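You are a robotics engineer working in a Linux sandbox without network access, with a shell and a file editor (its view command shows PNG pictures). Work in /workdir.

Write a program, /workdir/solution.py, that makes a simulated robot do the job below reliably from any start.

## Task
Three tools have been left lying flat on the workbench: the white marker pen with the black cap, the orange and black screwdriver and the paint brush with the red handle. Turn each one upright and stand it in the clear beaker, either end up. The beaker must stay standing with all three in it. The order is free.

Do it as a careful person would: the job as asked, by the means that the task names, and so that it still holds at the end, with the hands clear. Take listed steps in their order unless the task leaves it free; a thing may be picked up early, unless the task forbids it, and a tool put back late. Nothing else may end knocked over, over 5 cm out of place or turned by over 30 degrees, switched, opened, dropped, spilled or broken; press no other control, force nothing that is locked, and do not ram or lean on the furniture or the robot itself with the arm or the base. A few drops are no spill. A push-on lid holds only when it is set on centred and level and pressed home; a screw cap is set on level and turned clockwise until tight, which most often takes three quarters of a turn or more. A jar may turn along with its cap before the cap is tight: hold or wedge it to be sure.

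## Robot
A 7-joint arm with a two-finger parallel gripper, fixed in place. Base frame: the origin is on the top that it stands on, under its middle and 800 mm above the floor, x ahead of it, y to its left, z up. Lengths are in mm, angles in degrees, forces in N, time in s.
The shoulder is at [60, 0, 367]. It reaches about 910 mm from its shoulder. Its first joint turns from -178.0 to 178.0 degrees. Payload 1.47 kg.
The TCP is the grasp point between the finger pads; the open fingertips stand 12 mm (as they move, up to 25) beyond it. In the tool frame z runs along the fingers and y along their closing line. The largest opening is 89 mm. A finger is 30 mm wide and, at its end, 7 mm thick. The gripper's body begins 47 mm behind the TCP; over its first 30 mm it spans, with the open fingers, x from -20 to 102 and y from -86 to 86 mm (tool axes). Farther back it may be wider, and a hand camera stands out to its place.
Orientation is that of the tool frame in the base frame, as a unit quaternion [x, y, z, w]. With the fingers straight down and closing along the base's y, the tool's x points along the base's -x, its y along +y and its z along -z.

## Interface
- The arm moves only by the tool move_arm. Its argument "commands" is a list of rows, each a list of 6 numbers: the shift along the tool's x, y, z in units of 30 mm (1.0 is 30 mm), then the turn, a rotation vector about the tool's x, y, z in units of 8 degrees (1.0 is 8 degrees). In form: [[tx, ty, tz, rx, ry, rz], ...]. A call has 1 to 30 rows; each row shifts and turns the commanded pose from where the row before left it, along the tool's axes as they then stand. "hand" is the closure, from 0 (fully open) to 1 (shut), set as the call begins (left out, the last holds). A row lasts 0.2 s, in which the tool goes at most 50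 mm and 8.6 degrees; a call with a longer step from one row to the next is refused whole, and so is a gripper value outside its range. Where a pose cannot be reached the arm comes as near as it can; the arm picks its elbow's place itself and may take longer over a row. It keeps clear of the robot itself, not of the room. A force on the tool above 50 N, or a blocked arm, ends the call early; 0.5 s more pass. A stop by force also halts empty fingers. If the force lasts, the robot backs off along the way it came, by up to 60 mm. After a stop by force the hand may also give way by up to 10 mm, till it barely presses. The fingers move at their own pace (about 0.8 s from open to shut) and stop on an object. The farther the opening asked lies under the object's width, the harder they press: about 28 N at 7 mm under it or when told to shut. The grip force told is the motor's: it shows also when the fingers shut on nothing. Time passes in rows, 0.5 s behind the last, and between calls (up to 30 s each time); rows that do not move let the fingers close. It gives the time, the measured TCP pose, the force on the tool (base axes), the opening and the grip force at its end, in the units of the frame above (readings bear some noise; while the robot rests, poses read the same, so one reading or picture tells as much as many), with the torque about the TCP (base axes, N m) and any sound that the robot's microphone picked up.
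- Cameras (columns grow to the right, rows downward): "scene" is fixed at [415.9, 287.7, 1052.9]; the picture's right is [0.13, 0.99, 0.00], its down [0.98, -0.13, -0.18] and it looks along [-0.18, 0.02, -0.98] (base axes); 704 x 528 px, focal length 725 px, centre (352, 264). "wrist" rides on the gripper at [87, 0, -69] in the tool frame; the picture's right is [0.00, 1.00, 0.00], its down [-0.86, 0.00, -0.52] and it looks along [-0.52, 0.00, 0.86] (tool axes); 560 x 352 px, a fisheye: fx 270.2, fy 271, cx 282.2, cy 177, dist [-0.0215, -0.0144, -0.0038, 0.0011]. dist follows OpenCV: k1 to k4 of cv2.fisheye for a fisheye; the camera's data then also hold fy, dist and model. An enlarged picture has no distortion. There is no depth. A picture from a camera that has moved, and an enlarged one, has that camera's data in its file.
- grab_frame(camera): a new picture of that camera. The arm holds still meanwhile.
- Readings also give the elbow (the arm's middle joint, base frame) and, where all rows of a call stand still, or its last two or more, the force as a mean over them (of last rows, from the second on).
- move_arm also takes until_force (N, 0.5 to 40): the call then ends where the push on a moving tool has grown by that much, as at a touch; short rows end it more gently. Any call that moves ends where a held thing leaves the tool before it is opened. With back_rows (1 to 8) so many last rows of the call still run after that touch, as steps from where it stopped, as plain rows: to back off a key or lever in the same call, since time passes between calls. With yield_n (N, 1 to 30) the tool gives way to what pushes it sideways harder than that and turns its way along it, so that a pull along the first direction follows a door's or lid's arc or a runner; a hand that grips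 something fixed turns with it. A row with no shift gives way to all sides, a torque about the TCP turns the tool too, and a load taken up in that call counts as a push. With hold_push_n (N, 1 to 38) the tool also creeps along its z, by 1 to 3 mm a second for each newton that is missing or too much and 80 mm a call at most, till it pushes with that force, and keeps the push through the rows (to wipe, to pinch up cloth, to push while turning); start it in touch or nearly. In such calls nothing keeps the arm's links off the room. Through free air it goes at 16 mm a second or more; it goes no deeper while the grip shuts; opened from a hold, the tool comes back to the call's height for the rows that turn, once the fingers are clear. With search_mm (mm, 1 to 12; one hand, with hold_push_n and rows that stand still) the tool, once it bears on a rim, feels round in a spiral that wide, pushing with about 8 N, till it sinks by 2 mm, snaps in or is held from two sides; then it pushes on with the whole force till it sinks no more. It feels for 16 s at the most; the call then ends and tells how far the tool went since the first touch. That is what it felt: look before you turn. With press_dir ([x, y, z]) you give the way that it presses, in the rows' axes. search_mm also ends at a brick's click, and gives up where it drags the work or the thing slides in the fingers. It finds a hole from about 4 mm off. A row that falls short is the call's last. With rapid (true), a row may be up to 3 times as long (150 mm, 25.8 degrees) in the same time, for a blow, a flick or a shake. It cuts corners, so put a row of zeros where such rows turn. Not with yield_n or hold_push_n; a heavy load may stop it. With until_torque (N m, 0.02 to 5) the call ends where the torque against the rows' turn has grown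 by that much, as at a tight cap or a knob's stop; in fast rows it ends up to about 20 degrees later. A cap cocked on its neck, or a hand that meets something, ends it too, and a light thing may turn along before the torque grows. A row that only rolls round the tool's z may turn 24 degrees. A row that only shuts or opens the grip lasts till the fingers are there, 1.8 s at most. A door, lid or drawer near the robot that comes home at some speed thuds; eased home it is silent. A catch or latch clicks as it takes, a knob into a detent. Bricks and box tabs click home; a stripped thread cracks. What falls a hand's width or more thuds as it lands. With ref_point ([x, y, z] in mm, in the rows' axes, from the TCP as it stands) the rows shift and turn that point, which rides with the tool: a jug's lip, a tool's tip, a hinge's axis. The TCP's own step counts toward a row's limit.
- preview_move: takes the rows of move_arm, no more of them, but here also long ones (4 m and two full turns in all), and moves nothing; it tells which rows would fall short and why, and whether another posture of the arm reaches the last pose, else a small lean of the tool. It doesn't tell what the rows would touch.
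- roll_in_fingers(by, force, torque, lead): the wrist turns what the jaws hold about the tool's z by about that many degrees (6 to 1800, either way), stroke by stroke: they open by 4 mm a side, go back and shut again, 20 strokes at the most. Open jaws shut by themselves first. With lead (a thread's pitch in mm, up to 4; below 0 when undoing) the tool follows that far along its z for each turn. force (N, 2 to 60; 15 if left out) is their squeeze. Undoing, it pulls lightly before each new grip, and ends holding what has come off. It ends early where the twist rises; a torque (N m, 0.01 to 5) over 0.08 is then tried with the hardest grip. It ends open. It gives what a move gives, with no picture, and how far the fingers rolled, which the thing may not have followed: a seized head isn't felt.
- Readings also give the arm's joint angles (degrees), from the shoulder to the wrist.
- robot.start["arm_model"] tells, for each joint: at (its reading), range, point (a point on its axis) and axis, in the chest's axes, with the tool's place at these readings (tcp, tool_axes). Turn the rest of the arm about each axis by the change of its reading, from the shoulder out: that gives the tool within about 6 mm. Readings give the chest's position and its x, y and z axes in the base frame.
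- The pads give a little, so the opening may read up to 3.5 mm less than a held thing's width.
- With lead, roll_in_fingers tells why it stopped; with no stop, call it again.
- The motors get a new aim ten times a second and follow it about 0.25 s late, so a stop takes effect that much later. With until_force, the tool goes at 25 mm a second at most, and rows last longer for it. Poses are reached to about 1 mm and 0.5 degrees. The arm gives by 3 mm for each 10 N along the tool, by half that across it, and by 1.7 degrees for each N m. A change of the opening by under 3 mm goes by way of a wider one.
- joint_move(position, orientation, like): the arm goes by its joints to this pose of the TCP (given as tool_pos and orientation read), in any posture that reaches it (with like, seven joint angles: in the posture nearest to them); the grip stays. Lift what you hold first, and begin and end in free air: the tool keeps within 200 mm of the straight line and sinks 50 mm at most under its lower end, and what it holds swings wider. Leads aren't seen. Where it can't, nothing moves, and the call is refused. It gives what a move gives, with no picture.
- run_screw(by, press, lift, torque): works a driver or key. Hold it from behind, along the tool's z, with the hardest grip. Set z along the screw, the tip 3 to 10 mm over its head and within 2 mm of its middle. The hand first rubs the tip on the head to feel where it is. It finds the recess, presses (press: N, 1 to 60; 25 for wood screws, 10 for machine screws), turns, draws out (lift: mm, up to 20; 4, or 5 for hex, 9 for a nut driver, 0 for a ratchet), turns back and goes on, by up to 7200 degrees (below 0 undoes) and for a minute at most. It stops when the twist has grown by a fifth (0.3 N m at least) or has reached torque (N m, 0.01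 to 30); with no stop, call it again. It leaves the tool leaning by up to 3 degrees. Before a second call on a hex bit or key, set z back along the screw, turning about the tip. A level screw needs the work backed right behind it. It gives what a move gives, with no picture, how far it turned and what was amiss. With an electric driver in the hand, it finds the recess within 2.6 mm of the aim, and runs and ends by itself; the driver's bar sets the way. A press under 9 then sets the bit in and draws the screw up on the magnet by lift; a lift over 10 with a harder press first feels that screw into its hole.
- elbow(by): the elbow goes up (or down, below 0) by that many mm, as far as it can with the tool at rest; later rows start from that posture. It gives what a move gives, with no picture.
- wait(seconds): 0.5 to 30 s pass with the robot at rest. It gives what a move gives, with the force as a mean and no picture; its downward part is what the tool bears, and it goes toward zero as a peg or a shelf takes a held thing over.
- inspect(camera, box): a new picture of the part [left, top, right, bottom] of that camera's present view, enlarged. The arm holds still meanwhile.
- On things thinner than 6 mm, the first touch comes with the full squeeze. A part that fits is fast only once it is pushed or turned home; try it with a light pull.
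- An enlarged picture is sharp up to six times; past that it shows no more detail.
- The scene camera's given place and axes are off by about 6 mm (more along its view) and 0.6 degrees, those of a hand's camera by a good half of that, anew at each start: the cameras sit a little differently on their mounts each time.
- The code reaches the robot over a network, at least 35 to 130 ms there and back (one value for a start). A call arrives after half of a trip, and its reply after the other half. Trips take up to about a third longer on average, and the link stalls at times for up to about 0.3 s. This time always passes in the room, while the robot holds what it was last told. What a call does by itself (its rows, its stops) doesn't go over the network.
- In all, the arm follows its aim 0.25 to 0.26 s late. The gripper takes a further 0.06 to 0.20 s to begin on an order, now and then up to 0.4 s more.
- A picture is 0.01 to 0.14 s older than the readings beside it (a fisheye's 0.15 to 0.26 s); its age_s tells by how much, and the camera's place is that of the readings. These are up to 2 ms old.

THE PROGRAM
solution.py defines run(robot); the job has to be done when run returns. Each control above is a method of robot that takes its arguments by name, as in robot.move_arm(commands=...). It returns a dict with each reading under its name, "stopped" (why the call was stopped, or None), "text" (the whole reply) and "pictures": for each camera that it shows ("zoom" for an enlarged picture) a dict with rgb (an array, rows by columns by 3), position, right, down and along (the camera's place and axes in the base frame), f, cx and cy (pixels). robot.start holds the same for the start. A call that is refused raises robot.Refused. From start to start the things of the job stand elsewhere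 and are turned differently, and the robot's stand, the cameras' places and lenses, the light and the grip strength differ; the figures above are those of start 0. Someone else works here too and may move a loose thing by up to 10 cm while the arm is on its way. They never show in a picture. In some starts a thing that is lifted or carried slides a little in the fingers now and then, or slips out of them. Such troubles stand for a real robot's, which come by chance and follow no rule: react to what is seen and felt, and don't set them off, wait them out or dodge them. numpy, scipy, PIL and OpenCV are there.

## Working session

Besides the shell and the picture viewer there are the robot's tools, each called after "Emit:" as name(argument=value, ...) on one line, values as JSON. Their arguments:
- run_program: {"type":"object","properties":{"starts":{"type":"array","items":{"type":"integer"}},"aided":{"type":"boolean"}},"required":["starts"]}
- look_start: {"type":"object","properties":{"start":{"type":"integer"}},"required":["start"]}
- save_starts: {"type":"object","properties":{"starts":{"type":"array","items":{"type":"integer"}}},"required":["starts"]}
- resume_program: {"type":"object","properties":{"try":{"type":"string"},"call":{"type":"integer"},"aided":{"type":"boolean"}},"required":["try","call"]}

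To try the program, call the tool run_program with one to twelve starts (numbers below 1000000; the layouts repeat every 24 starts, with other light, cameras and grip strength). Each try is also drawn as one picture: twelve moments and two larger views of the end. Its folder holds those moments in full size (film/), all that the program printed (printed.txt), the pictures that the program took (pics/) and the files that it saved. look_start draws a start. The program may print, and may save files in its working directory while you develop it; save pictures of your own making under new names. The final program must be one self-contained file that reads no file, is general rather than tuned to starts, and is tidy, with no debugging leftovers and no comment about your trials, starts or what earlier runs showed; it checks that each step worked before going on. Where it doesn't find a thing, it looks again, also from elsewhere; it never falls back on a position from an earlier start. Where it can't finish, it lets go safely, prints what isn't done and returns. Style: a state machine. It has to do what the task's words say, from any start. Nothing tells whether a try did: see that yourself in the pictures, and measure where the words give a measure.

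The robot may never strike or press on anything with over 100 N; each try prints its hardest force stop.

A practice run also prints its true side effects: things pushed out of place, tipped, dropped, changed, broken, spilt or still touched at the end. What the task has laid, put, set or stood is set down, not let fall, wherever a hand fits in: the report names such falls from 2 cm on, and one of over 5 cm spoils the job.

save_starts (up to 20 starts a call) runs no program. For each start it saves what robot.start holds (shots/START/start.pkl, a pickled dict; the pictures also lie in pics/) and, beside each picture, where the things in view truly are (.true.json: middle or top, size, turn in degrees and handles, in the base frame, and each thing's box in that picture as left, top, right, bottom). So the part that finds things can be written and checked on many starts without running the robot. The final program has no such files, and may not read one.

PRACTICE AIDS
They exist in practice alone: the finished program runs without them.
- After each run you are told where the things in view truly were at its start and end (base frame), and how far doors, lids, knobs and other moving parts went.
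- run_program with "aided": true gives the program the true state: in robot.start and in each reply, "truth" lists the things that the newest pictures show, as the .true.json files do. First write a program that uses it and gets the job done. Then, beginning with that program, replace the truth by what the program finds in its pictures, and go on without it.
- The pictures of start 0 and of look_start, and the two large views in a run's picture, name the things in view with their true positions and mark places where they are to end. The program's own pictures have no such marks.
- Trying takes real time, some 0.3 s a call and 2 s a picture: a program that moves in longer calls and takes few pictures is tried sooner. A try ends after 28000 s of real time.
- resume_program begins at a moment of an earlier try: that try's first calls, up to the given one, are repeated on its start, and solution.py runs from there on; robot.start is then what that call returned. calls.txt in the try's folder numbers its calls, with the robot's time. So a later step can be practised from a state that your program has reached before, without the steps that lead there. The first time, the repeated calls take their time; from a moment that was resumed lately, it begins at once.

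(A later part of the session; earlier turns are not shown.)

```bash
cd /workdir; cat src/00_head.py src/10_vision.py
```

```text
"""Stand the screwdriver, the marker pen and the paint brush in the clear beaker.

Lengths are in mm and angles in degrees. A pose is a position and a 3x3 matrix of axes.
A tool's own frame has its origin at the foot (the end that goes down into the beaker),
x along the tool and y across its width, which is the line the fingers close on.
"""
from collections import Counter, namedtuple
from copy import copy
from itertools import cycle, product

import cv2
import numpy as np
from scipy import ndimage
from scipy.optimize import least_squares
from scipy.spatial.transform import Rotation, Slerp

UP = np.array([0.0, 0.0, 1.0])
RED, ORANGE, DARK, LIGHT, LINE = range(5)    # what marks an edge; LINE is a thin dark line

Pose = namedtuple("Pose", "p R")

# parts: (colour, rings); a ring is (distance from the foot, half width, half thickness).
# rest: heights of the foot and the top when it lies.  grip: where it is held to be stood up.
# balance: where it is held to be laid down elsewhere.  least_room: the gap that it needs all round in the beaker.
Tool = namedtuple("Tool", "name length rest grip balance least_room parts")

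SCREWDRIVER = Tool("screwdriver", 204.0, (18.3, 7.5), 132.0, (57.0, 87.0, 124.0, 32.0), -1.0, (
    (ORANGE, ((0, 7, 7), (1.2, 10.5, 10.3), (3.5, 13.6, 13.2), (8, 15.8, 15), (13, 16.3, 15.5), (18.3, 16.3, 15.5))),
    (DARK, ((18.3, 16.3, 15.5), (54, 16.2, 15.5), (67, 14.8, 14.3), (79, 12.4, 12.4))),
    (ORANGE, ((79, 12.4, 12.4), (87, 12.3, 12.3), (97, 13, 13), (101, 11.3, 11.3), (102.8, 8, 8))),
    (None, ((102.8, 2.9, 2.9), (187.5, 2.9, 2.9))),
    (DARK, ((187.5, 2.9, 2.9), (198, 2.9, 2.9), (204, 1, 1)))))
MARKER = Tool("marker pen", 134.5, (8.3, 8.3), 118.0, (72.0, 95.0, 40.0, 122.0, 12.0), 2.5, (
    (DARK, ((0, 5.5, 5.5), (1, 7.2, 7.2), (3, 8.3, 8.3), (44.6, 8.4, 8.4))),
    (LIGHT, ((44.6, 8, 8), (133, 7.8, 7.8), (134.5, 7, 7)))))
BRUSH = Tool("paint brush", 221.0, (8.5, 8.5), 147.0, (147.0, 79.0, 34.0), 0.5, (
    (RED, ((0, 3, 2), (2, 7, 4.3), (7, 11.8, 6.8), (16, 14.4, 8), (33, 15.5, 8.5), (56, 12.8, 8),
           (73, 10.2, 7), (83, 10, 7), (93, 12.3, 7), (111, 20.3, 7.5), (128.8, 24.5, 8))),
    (None, ((128.8, 25.3, 8.5), (165.5, 25.3, 8.5))),
    (DARK, ((165.5, 25.7, 7.5), (221, 26.7, 7)))))
TOOLS = (SCREWDRIVER, MARKER, BRUSH)    # in the order in which they go in

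RIM_RADIUS = 33.8    # middle of the dark bead round the beaker's mouth
RIM_HEIGHT = 93.5
RING_RADIUS = 24.6   # middle of the dark ring in its floor
RING_HEIGHT = 0.5
BORE_RADIUS = 30.8   # the room inside the beaker
FLOOR_HEIGHT = 3.5

PLATE_MIDDLE = np.array([0, 45, 87.5])    # the plate of the robot's stand, which juts out over the bench
PLATE_HALF = np.array([140, 175, 12.5])


# ---------------------------------------------------------------- geometry

def unit(v):
    v = np.asarray(v, float)
    return v / np.linalg.norm(v, axis=-1, keepdims=True)


def heading(angle):
    """The level unit vector(s) at this angle from the base's x."""
    a = np.radians(angle)
    return np.stack([np.cos(a), np.sin(a), np.zeros_like(a)], -1)


def bearing(v):
    return np.degrees(np.arctan2(v[..., 1], v[..., 0]))


def rotation(vector):
    return Rotation.from_rotvec(vector, degrees=True).as_matrix()


def angle_between(R0, R1):
    return np.degrees(Rotation.from_matrix(R0.T @ R1).magnitude())


def compose(a, b):
    return Pose(a.p + a.R @ b.p, a.R @ b.R)


def inverse(a):
    return Pose(-a.R.T @ a.p, a.R.T)


def stacked(poses):
    return Pose(np.array([pose.p for pose in poses]), np.array([pose.R for pose in poses]))


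def shifted(pose, by):
    return Pose(pose.p + by, pose.R)


def along(pose, distance):
    """The point on a tool's axis at this distance from its foot."""
    return pose.p + np.multiply.outer(distance, pose.R[:, 0])


def turned_about(pose, distance, angle):
    """A lying tool's pose, turned on the bench about the point at this distance from its foot."""
    centre, turn = along(pose, distance), rotation(angle * UP)
    return Pose(centre + turn @ (pose.p - centre), turn @ pose.R)


def displacement(tool, a, b):
    """How far the tool's ends lie apart in two poses."""
    ends = np.array([0, tool.length])
    return np.linalg.norm(along(a, ends) - along(b, ends), axis=1).max()


def lying(tool, middle, angle):
    """A tool's pose on the bench, with its middle over this point and its top toward that angle."""
    x, y = unit(heading(angle) * tool.length + np.diff(tool.rest) * UP), heading(angle + 90)
    foot = np.array([middle[0], middle[1], np.mean(tool.rest)]) - x * tool.length / 2
    return Pose(foot, np.column_stack([x, y, np.cross(x, y)]))


def standing(foot, mouth, side):
    """A tool's pose(s) about the beaker's centre, with its axis through these points (x, y) of the floor
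    and of the mouth, and its z toward the angle `side`, from where the hand holds it."""
    foot, mouth = np.insert(foot, 2, FLOOR_HEIGHT, -1), np.insert(mouth, 2, RIM_HEIGHT, -1)
    x = unit(mouth - foot)
    y = unit(np.cross(heading(side), x))
    return Pose(foot, np.stack([x, y, np.cross(x, y)], -1))


def at_mouth(pose):
    """Where (x, y) a standing tool's axis passes the height of the rim."""
    return along(pose, (RIM_HEIGHT - pose.p[2]) / pose.R[2, 0])[:2]


def from_plate(points, axes=3):
    """How far points are from the stand's plate; with two axes, as seen from above."""
    return np.linalg.norm(np.maximum(np.abs(points - PLATE_MIDDLE) - PLATE_HALF, 0)[..., :axes], axis=-1)


def in_shade(points):
    """Which points are so near the bench under the stand's plate that dark things do not stand out there."""
    return (from_plate(points, 2) < 20) & (points[..., 2] < 40)


def climb(merit, samples, scatter):
    """The best row that a random search finds from these. merit(rows, coarse) is called with coarse from 1 to 0."""
    random = np.random.default_rng(0)
    for coarse in (1, 0.6, 0.3, 0.15, 0):
        best = samples[np.argsort(-merit(samples, coarse))[:40]]
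        samples = np.vstack([best, random.normal(np.repeat(best, 15, 0), scatter * coarse)])
    return best[0]


def half_width(tool, distance, thickness=False):
    rings = np.vstack([rings for _, rings in tool.parts])
    return np.interp(distance, rings[:, 0], rings[:, 2 if thickness else 1])


# ---------------------------------------------------------------- pictures

SURE, LIKELY = 0.62, 0.42    # qualities of a fit: a find anywhere, and a find near where the thing was expected
FAIR, FAINT = 0.3, 0.2       # enough to confirm the beaker's place: in plain view, and past a held tool
PLAIN_LENGTH = 160.0         # of a held or standing tool, only this much from the foot up is looked at


class View:
    """A picture, its camera, and a map of how strongly each colour shows in it."""

    def __init__(self, picture, correction=None):
        self.picture = picture
        axes = np.column_stack([picture["right"], picture["down"], picture["along"]])
        self.nominal = Pose(np.array(picture["position"], float), axes)
        self.camera = self.nominal if correction is None else compose(self.nominal, correction)
        self.blockers = []    # sets of spheres (centres, radii) that hide what is behind them
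        self.rgb = picture["rgb"].astype(np.float32)
        red, green, blue = cv2.GaussianBlur(self.rgb, (0, 0), 0.7).transpose(2, 0, 1)
        grey = (red + green + blue) / 3
        level = grey / max(np.percentile(grey, 85), 60)
        hue = (green - blue) / np.maximum(red - blue, 10)
        warmth = np.clip(((red - np.minimum(green, blue)) / (red + 25) - 0.14) / 0.3, 0, 1)
        orange = np.clip((hue - 0.22) / 0.1, 0, 1)
        self.maps = np.dstack([
            warmth * (1 - orange),
            warmth * orange * np.clip((0.72 - hue) / 0.1, 0, 1),
            np.clip((0.6 - np.maximum(red, green) / np.maximum(grey, 1) * level) / 0.35, 0, 1),
            np.log(level + 0.1)]).astype(np.float32)

    def project(self, points, camera=None):
        camera, lens = camera or self.camera, self.picture
        x, y, z = np.moveaxis((points - camera.p) @ camera.R, -1, 0)
        if lens.get("model") == "fisheye":
            radius = np.hypot(x, y) + 1e-9
            off = np.minimum(np.arctan2(radius, z), 1.4)
            scale = off * (1 + sum(k * off ** (2 * i + 2) for i, k in enumerate(lens["dist"]))) / radius
        else:
            scale = 1 / np.maximum(z, 1e-3)
        return np.stack([lens["cx"] + lens["f"] * scale * x,
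                         lens["cy"] + lens.get("fy", lens["f"]) * scale * y], -1) - 0.5

    def shows(self, pixels):
        height, width = self.rgb.shape[:2]
        return ((pixels >= 0) & (pixels <= [width - 1, height - 1])).all(-1)

    def behind(self, blockers):
        """The same view, with more things in the way."""
        view = copy(self)
        view.blockers = self.blockers + list(blockers)
        return view

    def sees_past_plate(self, points):
        """Which points are in the picture and not hidden by the stand's plate."""
        seen, rays = self.shows(self.project(points)), self.camera.p - points
        for height in PLATE_MIDDLE[2] + PLATE_HALF[2] * np.array([-1, 0, 1]):
            share = np.clip((height - points[..., 2:]) / np.maximum(rays[..., 2:], 1), 0, 1)
            seen &= from_plate(points + share * rays) > 4
        return seen

    def sees(self, points):
        """Which points are in the picture and not hidden."""
        seen = self.sees_past_plate(points)
        distance = np.linalg.norm(points - self.camera.p, axis=1, keepdims=True)
        for centres, radii in self.blockers:
            offsets = centres - self.camera.p
            depth = (points - self.camera.p) @ offsets.T / distance
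            seen &= ~(((offsets ** 2).sum(1) - depth ** 2 < radii ** 2) & (depth > 0) & (depth < distance)).any(1)
        return seen

    def silhouette(self, spheres, margin):
        """A mask of the picture's parts that these sets of spheres cover."""
        mask = np.zeros(self.rgb.shape[:2], np.uint8)
        for centres, radii in spheres:
            depth = np.maximum((centres - self.camera.p) @ self.camera.R[:, 2], radii)
            for pixel, size in zip(self.project(centres), (radii + margin) * self.picture["f"] / depth):
                cv2.circle(mask, tuple(np.rint(pixel).astype(int).tolist()), int(size), 1, -1)
        return mask

    def sample(self, pixels, image=None):
        pixels = np.clip(pixels, -10, 5000).astype(np.float32)
        return cv2.remap(self.maps if image is None else image, pixels[..., 0], pixels[..., 1],
                         cv2.INTER_LINEAR, borderMode=cv2.BORDER_REPLICATE)

    def aim(self):
        """The point of the bench plane in the middle of the picture."""
        lens = self.picture
        height, width = self.rgb.shape[:2]
        ray = self.camera.R @ [width / 2 - lens["cx"], height / 2 - lens["cy"], lens["f"]]
        return self.camera.p - ray * self.camera.p[2] / min(ray[2], -1e-3)


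def level_grid(middle, reach, step, height):
    offsets = np.arange(-reach, reach + step / 2, step)
    x, y = np.meshgrid(middle[0] + offsets, middle[1] + offsets, indexing="ij")
    return np.dstack([x, y, np.full_like(x, height)])


def peaks(score, spacing, count):
    """Indices of the highest local maxima."""
    tops = np.argwhere((score == ndimage.maximum_filter(score, spacing)) & (score > 0.02))
    return [tuple(i) for i in tops[np.argsort(-score[tuple(tops.T)])][:count]]


def outline(tool, pose, eye):
    """Points, outward directions and colours of a tool's visible edges, in its own frame."""
    eye = pose.R.T @ (eye - pose.p)
    side = unit(np.cross([1.0, 0, 0], eye))
    angles = np.radians(np.arange(0, 360, 7.5))
    edges = []
    for colour, rings in tool.parts:
        if colour is None:
            continue
        rings = np.array(rings, float)
        first, last = rings[0, 0], rings[-1, 0]
        s = np.union1d(rings[:, 0], np.linspace(first, last, int((last - first) / 3) + 1))
        a, b = np.interp(s, rings[:, 0], rings[:, 1]), np.interp(s, rings[:, 0], rings[:, 2])
        skin = np.dstack(np.broadcast_arrays(s[:, None], np.outer(a, np.cos(angles)), np.outer(b, np.sin(angles))))
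        rays = unit(skin - eye)
        across, slope = rays @ side, np.gradient(a, s)
        for i in np.flatnonzero((s > first + 2) & (s < last - 2) & (np.abs(slope) < 0.7)):
            for sign in (-1, 1):
                edges.append((skin[i, np.argmax(sign * across[i])], sign * side - [slope[i], 0, 0], colour))
        for ring, sign in ((0, -1), (-1, 1)):
            neighbour = half_width(tool, s[ring] + sign * 0.5)
            covered = 0 < s[ring] < tool.length - 2 and neighbour > 0.7 * a[ring]
            if covered:
                usable = np.zeros(across.shape, bool)
                usable[ring] = skin[ring, :, 1:] @ eye[1:] > 0
            else:
                usable = np.repeat((np.abs(s - s[ring]) < 10)[:, None], len(angles), 1)
            span = np.abs(across[usable]).max()
            for share in np.linspace(-0.6, 0.6, 3 if a[ring] < 3 else 7):
                near = usable & (np.abs(across - share * span) < 0.1 * span)
                if near.any():
                    edges.append((skin[near][np.argmax(sign * rays[near][:, 0])], [sign, 0, 0], colour))
    points, normals, colours = zip(*edges)
    return np.array(points), unit(normals), np.array(colours)


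def contrast(inner, middle, outer, colours):
    """How well samples across an edge fit its kind; 1 is a clear edge."""
    step = np.where(colours == LIGHT, np.abs(inner - outer) / 0.12, (inner - outer) / 0.6)
    return np.where(colours == LINE, (np.minimum(inner, outer) - middle) / 0.25, step)


def search_edges(view, points, normals, colours, reach):
    """Looks along each normal for its edge.

    Gives the pixels found, the normals in the picture (mm per pixel) and each edge's strength (0 to 1).
    """
    pixels = view.project(points)
    per_mm = view.project(points + 0.1 * normals) * 10 - pixels * 10
    size = np.linalg.norm(per_mm, axis=1) + 1e-6
    step = max(0.15, 0.4 / np.median(size))
    span = int(round(max(1.2, 1.5 / np.median(size)) / step))
    count = int(reach / step) + 1
    offsets = np.arange(-count - 3 * span, count + 3 * span + 1) * step
    lines = view.sample(pixels[:, None] + offsets[:, None] * per_mm[:, None])
    profile = lines[np.arange(len(points)), :, np.minimum(colours, LIGHT)]
    profile = ndimage.gaussian_filter1d(profile, span * (0.7 if colours[0] == LINE else 0.5), axis=1)
    at = np.arange(3 * span, len(offsets) - 3 * span)
    apart = int(2.6 * span) if colours[0] == LINE else span
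    response = contrast(profile[:, at - apart], profile[:, at], profile[:, at + apart], colours[:, None])
    best = np.argmax((response * (1 - 0.3 * (offsets[at] / (count * step)) ** 2))[:, 1:-1], 1) + 1
    before, peak, after = (response[np.arange(len(points)), best + by] for by in (-1, 0, 1))
    between = np.clip((after - before) / np.maximum(4 * peak - 2 * before - 2 * after, 1e-6), -1, 1)
    distance = offsets[at][best] + between * step
    return pixels + distance[:, None] * per_mm, per_mm / size[:, None] ** 2, np.clip(peak, 0, 1)


def misfit(view, points, found, camera=None):
    """How far (mm) these points lie from the edges found for them."""
    pixels, normals, _ = found
    return ((view.project(points, camera) - pixels) * normals).sum(1)


def soften(errors, scale):
    """Residuals that make least squares give little weight to outliers."""
    return np.sign(errors) * np.sqrt(np.log1p((errors / scale) ** 2))


def fit_tool(views, tool, pose, spread, pivot=0.0, reaches=(8, 4, 2), upto=np.inf):
    """Moves the tool's model onto its edges in the pictures. Gives the pose and how well it fits (0 to 1).

    spread: the uncertainty of the first pose as shifts along and turns about the tool's axes (0: fixed),
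    turning about the point `pivot` on its axis. Only edges nearer to the foot than `upto` count.
    """
    spread = np.array(spread, float)
    free = spread > 0
    centre = np.array([pivot, 0, 0])

    def moved(change):
        full = np.zeros(6)
        full[free] = change
        R = rotation(full[3:])
        return compose(pose, Pose(full[:3] + centre - R @ centre, R))

    def errors(change):
        now = moved(change)
        return np.concatenate([misfit(view, now.p + points @ now.R.T, found) for view, points, _, found in edges])

    change = np.zeros(free.sum())
    for reach in reaches:
        now, edges = moved(change), []
        for view in views:
            points, normals, colours = outline(tool, now, view.camera.p)
            placed = now.p + points @ now.R.T
            keep = (points[:, 0] < upto) & view.sees(placed) & ~(in_shade(placed) & (colours == DARK))
            if keep.sum() >= 10:
                points, normals, colours = points[keep], normals[keep], colours[keep]
                found = search_edges(view, placed[keep], normals @ now.R.T, colours, reach)
                edges.append((view, points, colours, found))
        if not edges:
            return pose, 0.0
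        strength = np.concatenate([found[2] for *_, found in edges])
        change = least_squares(lambda c: np.r_[strength * soften(errors(c), reach / 3), c / spread[free]],
                               change, max_nfev=12).x
    colours = np.concatenate([colours for _, _, colours, _ in edges])
    good = strength * (np.abs(errors(change)) < 1.8)
    return moved(change), float(np.mean([good[colours == c].mean() ** 0.5 for c in set(colours)]) ** 2)


def fit_lying(view, tool, guess, reaches):
    """As fit_tool, for a tool on the bench, where a light part must also stand out from its own shadow."""
    pose, quality = fit_tool([view], tool, guess, (20, 20, 0, 0, 0, 15), tool.length / 2, reaches)
    for rings in (rings for colour, rings in tool.parts if colour == LIGHT):
        axis = along(pose, np.linspace(rings[0][0] + 5, rings[-1][0] - 5, 20))
        lines = axis + np.outer([-10, 0, 10], pose.R[:, 1])[:, None]
        left, middle, right = view.sample(view.project(lines))[..., LIGHT]
        quality *= min(0.4 + np.mean(middle > np.maximum(left, right) + 0.03), 1)
    return pose, quality


def rough_places(view, tool, parts, middle, reach):
    """Poses within reach of a point in which the colours of these parts of a lying tool show, best first."""
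    step = 2.5
    grid = level_grid(middle, reach + tool.length / 2, step, tool.rest[0])
    maps = view.sample(view.project(grid)) * view.sees_past_plate(grid)[..., None]
    cells = level_grid((0, 0), step * np.ceil(tool.length / 2 / step + 4), step, 0)
    best, turned = np.zeros(grid.shape[:2], np.float32), np.zeros(grid.shape[:2])
    for angle in range(0, 360, 6):
        s, off = cells @ heading(angle) + tool.length / 2, np.abs(cells @ heading(angle + 90))
        body = off < half_width(tool, s)
        scores = []
        for colour in {colour for colour, _ in parts} - {None, LIGHT}:
            inside = body & np.any([(s > r[0][0]) & (s < r[-1][0]) for c, r in parts if c == colour], 0)
            around = ndimage.binary_dilation(inside, iterations=3) & ~inside
            scores.append(cv2.filter2D(maps[..., colour], -1, inside / inside.sum() - around / around.sum()))
        score = np.min(scores, 0)
        turned[score > best], best = angle, np.maximum(best, score)
    return [lying(tool, grid[index], turned[index]) for index in peaks(best, 9, 12) if best[index] > 0.2]


def find_lying(view, tool, middle, reach):
    """Likely poses of a tool lying within reach of a point, best first, each with its quality."""
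    places = rough_places(view, tool, tool.parts, middle, reach)
    if tool is MARKER:    # only its cap stands out, which leaves open which way it points
        guesses = [[turned_about(place, 22.0, by) for by in (-6, 0, 6, 174, 180, 186)] for place in places]
    else:
        guesses = [[place] for place in places[:4]]
    if tool is SCREWDRIVER:    # its collar and tip still show when the handle is under the stand's plate
        guesses += [[place] for place in rough_places(view, tool, tool.parts[2:], middle, reach)[:4]]
    fits = [max((fit_lying(view, tool, guess, (6, 3)) for guess in some), key=lambda fit: fit[1]) for some in guesses]
    return sorted(fits, key=lambda fit: -fit[1])


def beaker_edges(view, centre, reach):
    """The visible points of the beaker's rim and floor ring, about its centre, and the lines found near them."""
    angles = np.r_[np.arange(0, 360, 4.0), np.arange(0, 360, 6.0)]
    on_rim = (np.arange(len(angles)) < 90)[:, None]
    points = np.where(on_rim, RIM_RADIUS * heading(angles) + RIM_HEIGHT * UP,
                      RING_RADIUS * heading(angles) + RING_HEIGHT * UP)
    seen = view.sees(centre + points)
    if seen.sum() < 30:
        return None
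    points = points[seen]
    normals = unit(np.cross(heading(angles[seen] + 90), centre + points - view.camera.p))
    return points, search_edges(view, centre + points, normals, np.full(len(points), LINE), reach)


def fit_beaker(views, centre, reaches=(6, 3, 2), contents=()):
    """Moves the beaker's model onto its dark rings in the pictures. Gives its centre and how well it fits.

    contents: sets of spheres, about the beaker's centre, that hide parts of it.
    """
    def errors(place):
        return np.concatenate([misfit(view, np.r_[place, 0] + points, found) for view, (points, found) in edges])

    views = [view.behind((centre + points, radii) for points, radii in contents) for view in views]
    for reach in reaches:
        edges = [(view, seen) for view in views if (seen := beaker_edges(view, centre, reach))]
        if not edges:
            return centre, 0.0
        strength = np.concatenate([found[2] for _, (_, found) in edges])
        centre = np.r_[least_squares(lambda c: strength * soften(errors(c), reach / 3), centre[:2], max_nfev=12).x, 0]
    return centre, float(strength @ (np.abs(errors(centre[:2])) < 1.5) / max(len(strength), 70))


def find_beaker(view, middle, reach, contents=()):
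    """Likely centres of the beaker within reach of a point, best first, each with its quality."""
    step = 1.25
    light = cv2.GaussianBlur(view.maps[..., LIGHT], (0, 0), 0.6)
    radius = np.linalg.norm(level_grid((0, 0), 45, step, 0), axis=2)
    score = 0
    for ring, height, weight in ((RIM_RADIUS, RIM_HEIGHT, 0.65), (RING_RADIUS, RING_HEIGHT, 0.35)):
        grid = level_grid(middle, reach + 40, step, height)
        pixels = view.project(grid)
        lines = cv2.morphologyEx(view.sample(pixels, light), cv2.MORPH_BLACKHAT,
                                 cv2.getStructuringElement(cv2.MORPH_ELLIPSE, (7, 7)))
        lines = np.clip(lines / 0.3, 0, 1) * view.shows(pixels).astype(np.float32)
        off = np.abs(radius - ring)
        on, beside = off < 1.3, (off > 3) & (off < 7)
        score += weight * cv2.filter2D(lines, -1, on / on.sum() - beside / beside.sum())
    fits = [fit_beaker([view], grid[index] * [1, 1, 0], (3, 2), contents) for index in peaks(score, 15, 5)]
    return sorted(fits, key=lambda fit: -fit[1])


def likeness(views, tool, typical, poses, depth):
    """For many poses near a typical one: how well the tool's outline shows, probing `depth` to each side of it."""
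    scores = []
    for view in views:
        points, normals, colours = outline(tool, typical, view.camera.p)
        keep = (points[:, 0] < PLAIN_LENGTH) & view.sees(typical.p + points @ typical.R.T)
        points, normals, colours = points[keep], normals[keep], colours[keep]
        if not keep.any():
            continue
        inner, outer = (view.sample(view.project(poses.p[:, None] + probes @ poses.R.transpose(0, 2, 1)))
                        [:, np.arange(len(points)), colours]
                        for probes in (points - depth * normals, points + depth * normals))
        score = np.clip(contrast(inner, inner, outer, colours) * np.where(colours == LIGHT, 0.4, 1), -0.3, 1)
        scores.append(score * np.where(np.abs(normals[:, 0]) > 0.9, 1.5, 0.8))
    return np.hstack(scores).mean(1) if scores else np.zeros(len(poses.p))


def find_held(view, tool, gripped, last, pinch):
    """The pose and quality of a tool in the fingers.

    It was `gripped` at the distance `pinch` from its foot and seen `last`; it may have slid and swung since.
    """
    def poses(moves):
        R = rotation(np.insert(moves[:, 1:], 0, 0, 1))
        p = np.outer(pinch + moves[:, 0], [1, 0, 0]) - pinch * R[:, :, 0]
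        return Pose(gripped.p + p @ gripped.R.T, gripped.R @ R)

    def merit(moves, coarse):
        change = np.abs(moves - known) @ [0.004, 0.004, 0.01]
        return likeness([view], tool, last, poses(moves), 1 + 2.5 * coarse) - np.minimum(change, 0.05 + change / 4)

    since = compose(inverse(gripped), last)
    known = np.r_[along(since, pinch)[0] - pinch, Rotation.from_matrix(since.R).as_rotvec(degrees=True)[1:]]
    random = np.random.default_rng(0)
    moves = np.vstack([random.normal(known, 1, (200, 3)), random.uniform((-25, -45, -3), (25, 15, 3), (3000, 3))])
    guess = poses(climb(merit, moves, np.array([1.5, 1.2, 0.5]))[None])
    return fit_tool([view], tool, Pose(guess.p[0], guess.R[0]), (3, 0.7, 0, 0, 2, 1), pinch, (3, 2), PLAIN_LENGTH)


def find_standing(views, tool, beaker, expected):
    """A tool's pose about the centre of the beaker that it stands in, and its quality."""
    def poses(lines):
        return shifted(standing(lines[..., :2], lines[..., 2:], bearing(expected.R[:, 2])), beaker)

    def merit(lines, coarse):
        inside = (np.linalg.norm(lines.reshape(-1, 2, 2), axis=2) < wall).all(1)
        score = likeness(views, tool, poses(np.zeros(4)), poses(lines), 1.5 + 2 * coarse)
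        return score + inside - np.linalg.norm(lines - known, axis=1) / 400

    wall = BORE_RADIUS + 2 - half_width(tool, np.array([8.0, RIM_HEIGHT - 10]), thickness=True)
    known = np.r_[expected.p[:2], at_mouth(expected)]
    random = np.random.default_rng(0)
    lines = np.vstack([random.normal(known, 3, (300, 4)), random.uniform(-1, 1, (3000, 4)) * np.repeat(wall, 2)])
    pose, quality = fit_tool(views, tool, poses(climb(merit, lines, 2.5)), (1.5, 2, 2, 25 * (tool is BRUSH), 2, 2),
                             50.0, (3, 2), PLAIN_LENGTH)
    return shifted(pose, -beaker), quality
```

```bash
cd /workdir; cat src/15_eyes.py src/20_bench.py src/30_arm.py
```

```text
class Eyes:
    """The two cameras, each with the correction that has been found for its mounting."""

    def __init__(self, robot):
        self.robot = robot
        self.scene_shift = np.zeros(3)
        self.wrist_correction = None

    def scene(self):
        view = View(self.robot.grab_frame(camera="scene")["pictures"]["scene"])
        view.camera = shifted(view.camera, self.scene_shift)
        return view

    def wrist(self, size):
        """The middle of the wrist camera's view, `size` pixels square, enlarged."""
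        box = [280 - size // 2, 175 - size // 2, 280 + size // 2, 175 + size // 2]
        return View(self.robot.inspect(camera="wrist", box=box)["pictures"]["zoom"], self.wrist_correction)

    def calibrate(self, views, centres):
        """Finds the wrist camera's mounting from views of the beaker. Gives the beaker's centre, or None."""
        def mounting(x):
            return Pose(x[2:5], rotation(x[5:]))

        def errors(x):
            return np.concatenate([misfit(view, np.r_[x[:2], 0] + points, found, compose(view.nominal, mounting(x)))
                                   for view, (points, found) in zip(views, edges)])

        x, spread = np.r_[np.mean(centres, 0)[:2], np.zeros(6)], np.array([3, 3, 5, 0.25, 0.25, 0.25])
        for reach, scale in ((3, 4), (3, 1), (2, 0.6)):
            edges = [beaker_edges(view, centre, reach) for view, centre in zip(views, centres)]
            if None in edges:
                return None
            weight = np.concatenate([found[2] for _, found in edges]) ** 2
            x = least_squares(lambda x: np.r_[weight * soften(errors(x), scale), x[2:] / spread], x).x
            centres = [np.r_[x[:2], 0]] * len(views)
            for view in views:
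                view.camera = compose(view.nominal, mounting(x))
        if np.abs(x[2:] / spread).max() > 4.5 or np.average(np.abs(errors(x)) < 1, weights=weight) < 0.7:
            return None
        self.wrist_correction = mounting(x)
        return centres[0]


class BenchMap:
    """Where the bench is bare and where other things stand on it, as seen in a picture.

    `known` are sets of spheres that cover the job's own things; these count as bare bench.
    What the picture does not show is taken over from an `earlier` map.
    """
    STEP = 3.0
    CLUTTER_HEIGHT = 62.0

    def __init__(self, view, known, earlier=None):
        self.view, self.grid = view, level_grid((100, 0), 900, self.STEP, 0.0)
        self.origin = self.grid[0, 0, :2]
        pixels = view.project(self.grid)
        seen = view.sees_past_plate(self.grid) & (view.sample(pixels, view.silhouette(view.blockers, 0)) == 0)
        colour = np.log(view.sample(pixels, cv2.GaussianBlur(view.rgb, (0, 0), 1.0)) + 15)
        slope = np.hypot(ndimage.sobel(colour, 0), ndimage.sobel(colour, 1)).max(2) / 32
        smooth = ndimage.binary_opening((slope < 0.025) & seen)

        own = view.sample(pixels, view.silhouette(known, 12)) > 0
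        covered = own & seen
        border = ndimage.binary_dilation(covered, iterations=4) & smooth & ~covered

        regions, count = ndimage.label(smooth & ~covered)
        labels = np.arange(count + 1)
        light = colour.mean(2)
        level = np.percentile(light[border], 60) if border.any() else np.inf
        beside = np.bincount(regions[border & (light > level - 0.3)], minlength=count + 1)
        bright = ndimage.mean(light, regions, labels) > level - 0.35
        bench = ((beside > 15) & bright & (labels > 0))[regions]
        floor = ((np.bincount(regions.ravel()) * self.STEP ** 2 > 60000) & ~bright & (labels > 0))[regions]
        floor = ndimage.binary_closing(floor, iterations=8) & ~bench
        nearest = ndimage.distance_transform_edt(~(bench | floor), return_distances=False, return_indices=True)
        bare = bench | covered & bench[tuple(nearest)]
        self.bare = bare | ndimage.binary_fill_holes(bare) & (light > level - 0.35) & ~ndimage.binary_opening(
            ~bare, iterations=4)
        strange = (colour.min(2) < level - 0.7) & seen & ~(self.bare | floor | covered)
        self.clutter = ndimage.binary_opening(strange, iterations=2)
        if earlier is not None and np.allclose(earlier.view.camera.p, view.camera.p):
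            self.bare |= earlier.bare & (smooth & (light > level - 0.35) | ~seen)
            self.clutter |= earlier.clutter & ~seen & ~own

        self.room = ndimage.distance_transform_edt(self.bare) * self.STEP
        top = np.zeros(seen.shape, np.uint8)
        solid = cv2.findNonZero(np.uint8(ndimage.binary_opening(self.bare, iterations=5)))
        if solid is not None:
            cv2.fillConvexPoly(top, cv2.convexHull(solid), 1)
        self.inland = (ndimage.distance_transform_edt(top) - ndimage.distance_transform_edt(top == 0)) * self.STEP
        self.to_clutter = ndimage.distance_transform_edt(~self.clutter) * self.STEP

    def look_up(self, field, points):
        cells = np.clip(np.rint((points[..., :2] - self.origin) / self.STEP).astype(int), 0, len(field) - 1)
        return field[cells[..., 0], cells[..., 1]]


def tool_balls(tool, pose):
    """A row of spheres that covers a tool: centres and radii."""
    s = np.linspace(8, tool.length - 6, int(tool.length / 16))
    return along(pose, s), half_width(tool, s) + 1


def beaker_balls(centre):
    heights = np.linspace(0, RIM_HEIGHT, 6)
    return centre + np.outer(heights, UP), np.full(len(heights), RIM_RADIUS + 4)


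# ---------------------------------------------------------------- the arm

CAMERA = np.array([87.0, 0.0, -69.0])    # the wrist camera's place in the hand's frame
CAMERA_LEAN = 31.0                       # the hand's lean at which that camera looks straight down
FULL_OPENING = 89.0


def finger_reach(opening):
    """How far the fingertips stand beyond the TCP."""
    return float(np.interp(opening, (0, 22, 44, 67, 89), (25.4, 25.3, 23.7, 19.5, 12.0)))


def hand_axes(direction, lean):
    """Fingers down, closing across `direction`, the wrist leaning that way and the camera on the other side."""
    sin, cos = np.sin(np.radians(lean)), np.cos(np.radians(lean))
    x, z = sin * UP - cos * direction, -cos * UP - sin * direction
    return np.column_stack([x, np.cross(z, x), z])


def hand_balls(opening):
    """Spheres (x, y, z, radius) that cover the hand, its camera and the last link."""
    half = opening / 2
    middle = [(*CAMERA, 24), (70, 0, -95, 12), (50, 0, -120, 12), (0, 0, -65, 24), (0, 0, -125, 42),
              (0, 0, -165, 45), (0, 0, -205, 48), (0, 0, -247, 52), (0, 0, -275, 48)]
    side = np.array([(0, 35, -65, 24), (0, 25, -95, 32), (0, half / 2 + 42, -45, 20), (0, half + 14, -25, 17),
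                     (0, half + 5, -3, 12), (8, half + 3, 16, 6), (-8, half + 3, 16, 6)])
    return np.vstack([middle, side, side * [1, -1, 1, 1]])


def hand_in_view(hand, opening):
    """The spheres (centres, radii) of the gripper that the wrist camera has before it."""
    balls = hand_balls(opening)
    balls = balls[(balls[:, 2] > -70) & (balls[:, 0] < 20)]
    return hand.p + balls[:, :3] @ hand.R.T, balls[:, 3]


def way_up(hand, opening):
    """The hand's shift for each mm that it rises: aslant, across the closing line, where the plate is in the way."""
    balls, slants = hand_balls(opening), np.array([0, 0.4, -0.4, 0.8, -0.8, 1.3, -1.3])
    ways = UP + np.outer(slants, unit(np.cross(hand.R[:, 1], UP)))
    centres = hand.p + balls[:, :3] @ hand.R.T + np.multiply.outer([15, 30, 50, 70, 100], ways)[:, :, None]
    gaps = (from_plate(centres) - balls[:, 3]).min((0, 2))
    return ways[np.argmax(np.minimum(gaps, 14) - 3 * np.abs(slants))]


class Kinematics:
    """Forward and inverse kinematics for many postures at once, with the elbow kept up."""
    LOW = np.array([-165, -90, -175, 10, -130, 10, -170])
    HIGH = np.array([165, 100, 175, 175, 130, 165, 170])

    def __init__(self, start):
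        model, chest = start["arm_model"], np.array(start["chest position"], float)
        self.at = np.array(model["at"], float)
        self.axes = unit(model["axis"])
        self.points = np.array(model["point"], float) + chest
        self.tcp = Pose(np.array(model["tcp"], float) + chest, np.array(model["tool_axes"], float).T)
        self.shoulder = self.points[0] * [1, 1, 0]

    def forward(self, q):
        """The hand's poses, and a point on each joint's axis and that axis."""
        R, shift = np.tile(np.eye(3), (len(q), 1, 1)), np.zeros((len(q), 3))
        points, axes = [], []
        for point, axis, change in zip(self.points, self.axes, (q - self.at).T):
            points.append(R @ point + shift)
            axes.append(R @ axis)
            R = R @ rotation(np.outer(change, axis))
            shift = points[-1] - R @ point
        return Pose(R @ self.tcp.p + shift, R @ self.tcp.R), np.stack(points, 1), np.stack(axes, 1)

    def solve(self, poses, near=None):
        """Postures for these poses, and how many degrees each stays inside the easy range (below 0: not)."""
        p, R = poses
        if near is None:
            q = np.tile([0.0, 10, 0, 100, 0, 80, 0], (len(p), 1))
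            q[:, 0] = bearing(p - 250 * R[:, :, 2] - self.shoulder)
            twist = self.forward(q)[0].R.transpose(0, 2, 1) @ R
            q[:, 6] = np.degrees(np.arctan2(twist[:, 1, 0] - twist[:, 0, 1], twist[:, 0, 0] + twist[:, 1, 1]))
        else:
            q = near.copy()
        free = [0, 1, 3, 4, 5, 6]
        for _ in range(22 if near is None else 7):
            hand, points, axes = self.forward(q)
            error = np.hstack([(p - hand.p) / 300, Rotation.from_matrix(R @ hand.R.transpose(0, 2, 1)).as_rotvec()])
            J = np.concatenate([np.cross(axes, hand.p[:, None] - points) / 300, axes], 2)[:, free]
            step = np.linalg.solve(J @ J.transpose(0, 2, 1) + 1e-3 * np.eye(6), J @ error[..., None])[..., 0]
            q[:, free] += np.degrees(step / np.maximum(1, np.abs(step).max(1, keepdims=True) / 0.4))
        q = (q + 180) % 360 - 180 if near is None else q
        margin = np.minimum(q - self.LOW, self.HIGH - q).min(1)
        return q, np.where(np.linalg.norm(error, axis=1) < 0.002, margin, -180)

    def posture(self, pose):
        """As solve, for a single pose."""
        (q,), (margin,) = self.solve(stacked([pose]))
        return q, margin

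    def body(self, q):
        """Spheres (centres, radii) that cover the whole arm in one posture."""
        hand, (points,), (axes,) = self.forward(q[None])
        shoulder, elbow, wrist, flange = points[[1, 3, 4, 6]]
        aside = -70 * axes[5]    # the forearm bends that way
        links = ((self.shoulder, shoulder, 65), (shoulder, elbow, 95), (elbow, wrist, 60),
                 (elbow + aside, wrist + aside, 50), (wrist - aside / 2, flange, 70), (flange, hand.p[0], 65))
        return (np.vstack([np.linspace(start, end, 7) for start, end, _ in links]),
                np.repeat([radius for *_, radius in links], 7))


class Surroundings:
    """What the arm must keep clear of: its own stand, the bench, the clutter on it and the job's things."""
    POSTS = ((60, 0, 72, 430), (-95, 175, 35, 1500))    # x, y, radius, top: the arm's foot and the camera's pole

    def __init__(self, kinematics, bench=None, beaker=None, things=()):
        self.kinematics, self.bench, self.things = kinematics, bench, list(things)
        self.posts = self.POSTS + (() if beaker is None else ((*beaker[:2], RIM_RADIUS + 4, RIM_HEIGHT + 2),))

    def balls(self, q, opening, load=None):
        """Centres and radii of spheres that cover the hand, the forearm and the load, for each posture."""
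        hand, points, axes = self.kinematics.forward(q)
        riding = hand_balls(opening) if load is None else np.vstack([hand_balls(opening), np.column_stack(load)])
        wrist, forearm, pin = points[:, 5], axes[:, 4], axes[:, 5]
        arm = np.stack([wrist, wrist + 65 * pin, wrist - 65 * pin, wrist - 100 * forearm, wrist - 200 * forearm], 1)
        centres = hand.p[:, None] + riding[:, :3] @ hand.R.transpose(0, 2, 1)
        return np.concatenate([centres, arm], 1), np.r_[riding[:, 3], 55, 50, 50, 60, 60]

    def gaps(self, centres, radii):
        """Each sphere's gap to the nearest thing, the bench apart."""
        x, y, z = np.moveaxis(centres, -1, 0)
        gaps = [from_plate(centres)]
        gaps += [np.hypot(np.maximum(np.hypot(x - px, y - py) - radius, 0), np.maximum(z - top, 0))
                 for px, py, radius, top in self.posts]
        gaps += [(np.linalg.norm(centres[..., None, :] - points, axis=-1) - sizes).min(-1)
                 for points, sizes in self.things]
        if self.bench is not None:
            gaps.append(np.hypot(self.bench.look_up(self.bench.to_clutter, centres),
                                 np.maximum(z - self.bench.CLUTTER_HEIGHT, 0)))
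        return np.min(gaps, 0) - radii

    def clearance(self, q, opening, load=None, on_bench=False):
        """The least gap for each posture. With on_bench, the fingers and the load may touch the bench."""
        centres, radii = self.balls(q, opening, load)
        gaps = self.gaps(centres, radii)
        return (gaps if on_bench else np.minimum(gaps, centres[..., 2] - radii)).min(1)

    def has_room(self, tool, pose):
        """Whether a tool could lie there, clear of everything and well on the bench."""
        inland = self.bench.look_up(self.bench.inland, along(pose, tool.length / 2))
        return inland > 20 and self.gaps(*tool_balls(tool, pose)).min() > 5

    def rate(self, plans, opening, load=None, on_bench=False):
        """For lists of poses that are run through in turn: the least joint margin and the least gap of each."""
        q, margin = self.kinematics.solve(stacked([pose for plan in plans for pose in plan]))
        gap = self.clearance(q, opening, load, on_bench)
        jump = np.abs(np.diff(q.reshape(len(plans), -1, 7), axis=1)).max((1, 2), initial=0)
        return np.where(jump < 90, margin.reshape(len(plans), -1).min(1), -180), gap.reshape(len(plans), -1).min(1)

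    def allows(self, pose):
        """Whether the empty hand can easily be there."""
        (margin,), (gap,) = self.rate([[pose]], FULL_OPENING)
        return margin > 0 and gap > 10

    def route(self, start, goal, opening, load=None):
        """The hand's poses on a clear way between two postures, or None. A load is kept low and over the bench.

        The hand turns as it does when the joints move evenly. It rises at either end and on the way as needed.
        """
        count = int(np.abs(goal - start).max() / 3) + 3
        share = np.pad(np.linspace(0, 1, count), 4, "edge")
        rise = np.pad(np.ones(count), 4, "linear_ramp")
        even = start + np.outer(share, goal - start)
        p, R = self.kinematics.forward(even)[0]
        straight = p[0] + np.outer(share, p[-1] - p[0])
        lifts = np.array([rise * (first + (last - first) * share) + middle * np.sin(np.pi * share)
                          for first, last, middle in product((0, 40, 90, 170), (0, 40, 120), (0, 50, 130))])
        ways = np.vstack([base + lifts[..., None] * UP for base in (p, straight)])
        q, margin = self.kinematics.solve(Pose(ways.reshape(-1, 3), np.tile(R, (len(ways), 1, 1))),
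                                          np.tile(even, (len(ways), 1)))
        gap = self.clearance(q, opening, load).reshape(len(ways), -1)
        q, margin = q.reshape(len(ways), -1, 7), margin.reshape(len(ways), -1).min(1)

        def needed(most, slope):
            """So much room is asked for, but less near an end that is itself close to something."""
            return np.minimum(most, np.minimum(*(gap[0, end] - 4 + slope * np.abs(q - even[end]).max(2)
                                                 for end in (0, -1))))

        cost = 10 * np.maximum(needed(28, 0.7) - gap, 0).max(1) + np.tile(lifts.mean(1), 2) + 4 * np.maximum(-margin, 0)
        if load is None:
            cost[len(lifts):] += 20
        else:
            inland = self.bench.look_up(self.bench.inland, ways + R @ load[0].mean(0))
            cost += ways[..., 2].mean(1) / 2 + 2 * np.maximum(70 - inland, 0).mean(1)
        usable = ((gap > needed(4, 0.2)).all(1) & (margin > min(margin[0], 0) - 4)
                  & (np.abs(np.diff(q, axis=1)).max((1, 2)) < 20))
        if not usable.any():
            return None
        return [Pose(*pose) for pose in zip(ways[np.argmin(np.where(usable, cost, np.inf))], R)]


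class Blocked(Exception):
    """The arm did not get where it was sent."""


class OutOfReach(Blocked):
    """The arm cannot get there, though it has touched nothing."""


class Dropped(Exception):
    """The tool has left the fingers."""


class Arm:
    """The robot's calls, in terms of poses in the base frame."""

    def __init__(self, robot):
        self.robot, self.reading = robot, robot.start
        self.kinematics = Kinematics(robot.start)
        self.least_width = None    # while a tool is held: the opening under which it is gone

    @property
    def pose(self):
        return Pose(np.array(self.reading["tool_pos"], float),
                    Rotation.from_quat(self.reading["orientation"]).as_matrix())

    @property
    def posture(self):
        return np.array(self.reading["joint angles"], float)

    @property
    def opening(self):
        return self.reading["gripper_width"]

    def _take(self, reading):
        self.reading = reading
        stopped = reading.get("stopped")
        if self.least_width is not None and (self.opening < self.least_width or "left the tool" in (stopped or "")):
            self.least_width = None
            raise Dropped
        return stopped

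    def _rows(self, poses, step, turn):
        """Rows through these poses, in steps of about equal size."""
        p, R = stacked([self.pose, *poses])
        R = Rotation.from_matrix(R)
        effort = np.maximum(np.linalg.norm(np.diff(p, axis=0), axis=1) / step,
                            np.degrees((R[:-1].inv() * R[1:]).magnitude()) / turn)
        clock = np.r_[0, np.cumsum(effort + 1e-6)]
        ticks = np.linspace(0, clock[-1], int(clock[-1]) + 2)
        p, R = np.column_stack([np.interp(ticks, clock, c) for c in p.T]), Slerp(clock, R)(ticks)
        return np.hstack([R[:-1].inv().apply(np.diff(p, axis=0)) / 30,
                          (R[:-1].inv() * R[1:]).as_rotvec(degrees=True) / 8]).tolist()

    def follow(self, poses, step=35.0, turn=7.0, opening=None, touch=None):
        """Runs through the poses. With `touch` (N) it may end early at a touch, and tells whether it did."""
        options = {} if opening is None else {"hand": float(np.clip(1 - opening / FULL_OPENING, 0, 1))}
        if touch is not None:
            options["until_force"] = touch
        rows = self._rows(poses, step, turn)
        for first in range(0, len(rows), 30):
            stopped = self._take(self.robot.move_arm(commands=rows[first:first + 30], **options))
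            if stopped and touch is not None:
                return True
            if stopped:
                raise Blocked(stopped)
        if np.linalg.norm(self.pose.p - poses[-1].p) > 12 or angle_between(self.pose.R, poses[-1].R) > 4:
            raise OutOfReach("the arm fell short")
        return False

    def rise(self, height, step=35.0):
        self.follow([shifted(self.pose, height * way_up(self.pose, self.opening))], step)

    def settle(self, pose):
        """Takes out what error a move has left."""
        for _ in range(3):
            if np.linalg.norm(self.pose.p - pose.p) < 0.6 and angle_between(self.pose.R, pose.R) < 0.3:
                return
            self.follow([pose], 10, 3)

    def travel(self, goal, surroundings, opening=None, load=None, step=45.0, turn=8.0):
        """Goes to a pose in free air by a clear way."""
        there, margin = self.kinematics.posture(goal)
        if margin < -4:
            raise OutOfReach("the joints do not allow that pose")
        here = self.kinematics.solve(stacked([self.pose]), self.posture[None])[0][0]
        way = surroundings.route(here, there, max(self.opening, opening or 0), load)
        if way is None:
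            raise OutOfReach("there is no clear way")
        self.follow(way + [goal], step, turn, opening)
        if np.abs(self.posture - there).max() > 25 and load is None:
            self.swing(goal, there)

    def swing(self, goal, posture):
        """Goes by the joints, which also puts the elbow where it is wanted."""
        stopped = self._take(self.robot.joint_move(
            position=goal.p.tolist(), orientation=Rotation.from_matrix(goal.R).as_quat().tolist(),
            like=posture.tolist()))
        if stopped:
            raise Blocked(stopped)

    def rest(self):
        self._take(self.robot.wait(seconds=0.5))

    def set_fingers(self, opening):
        self.least_width = None
        self.follow([self.pose], opening=opening)
```

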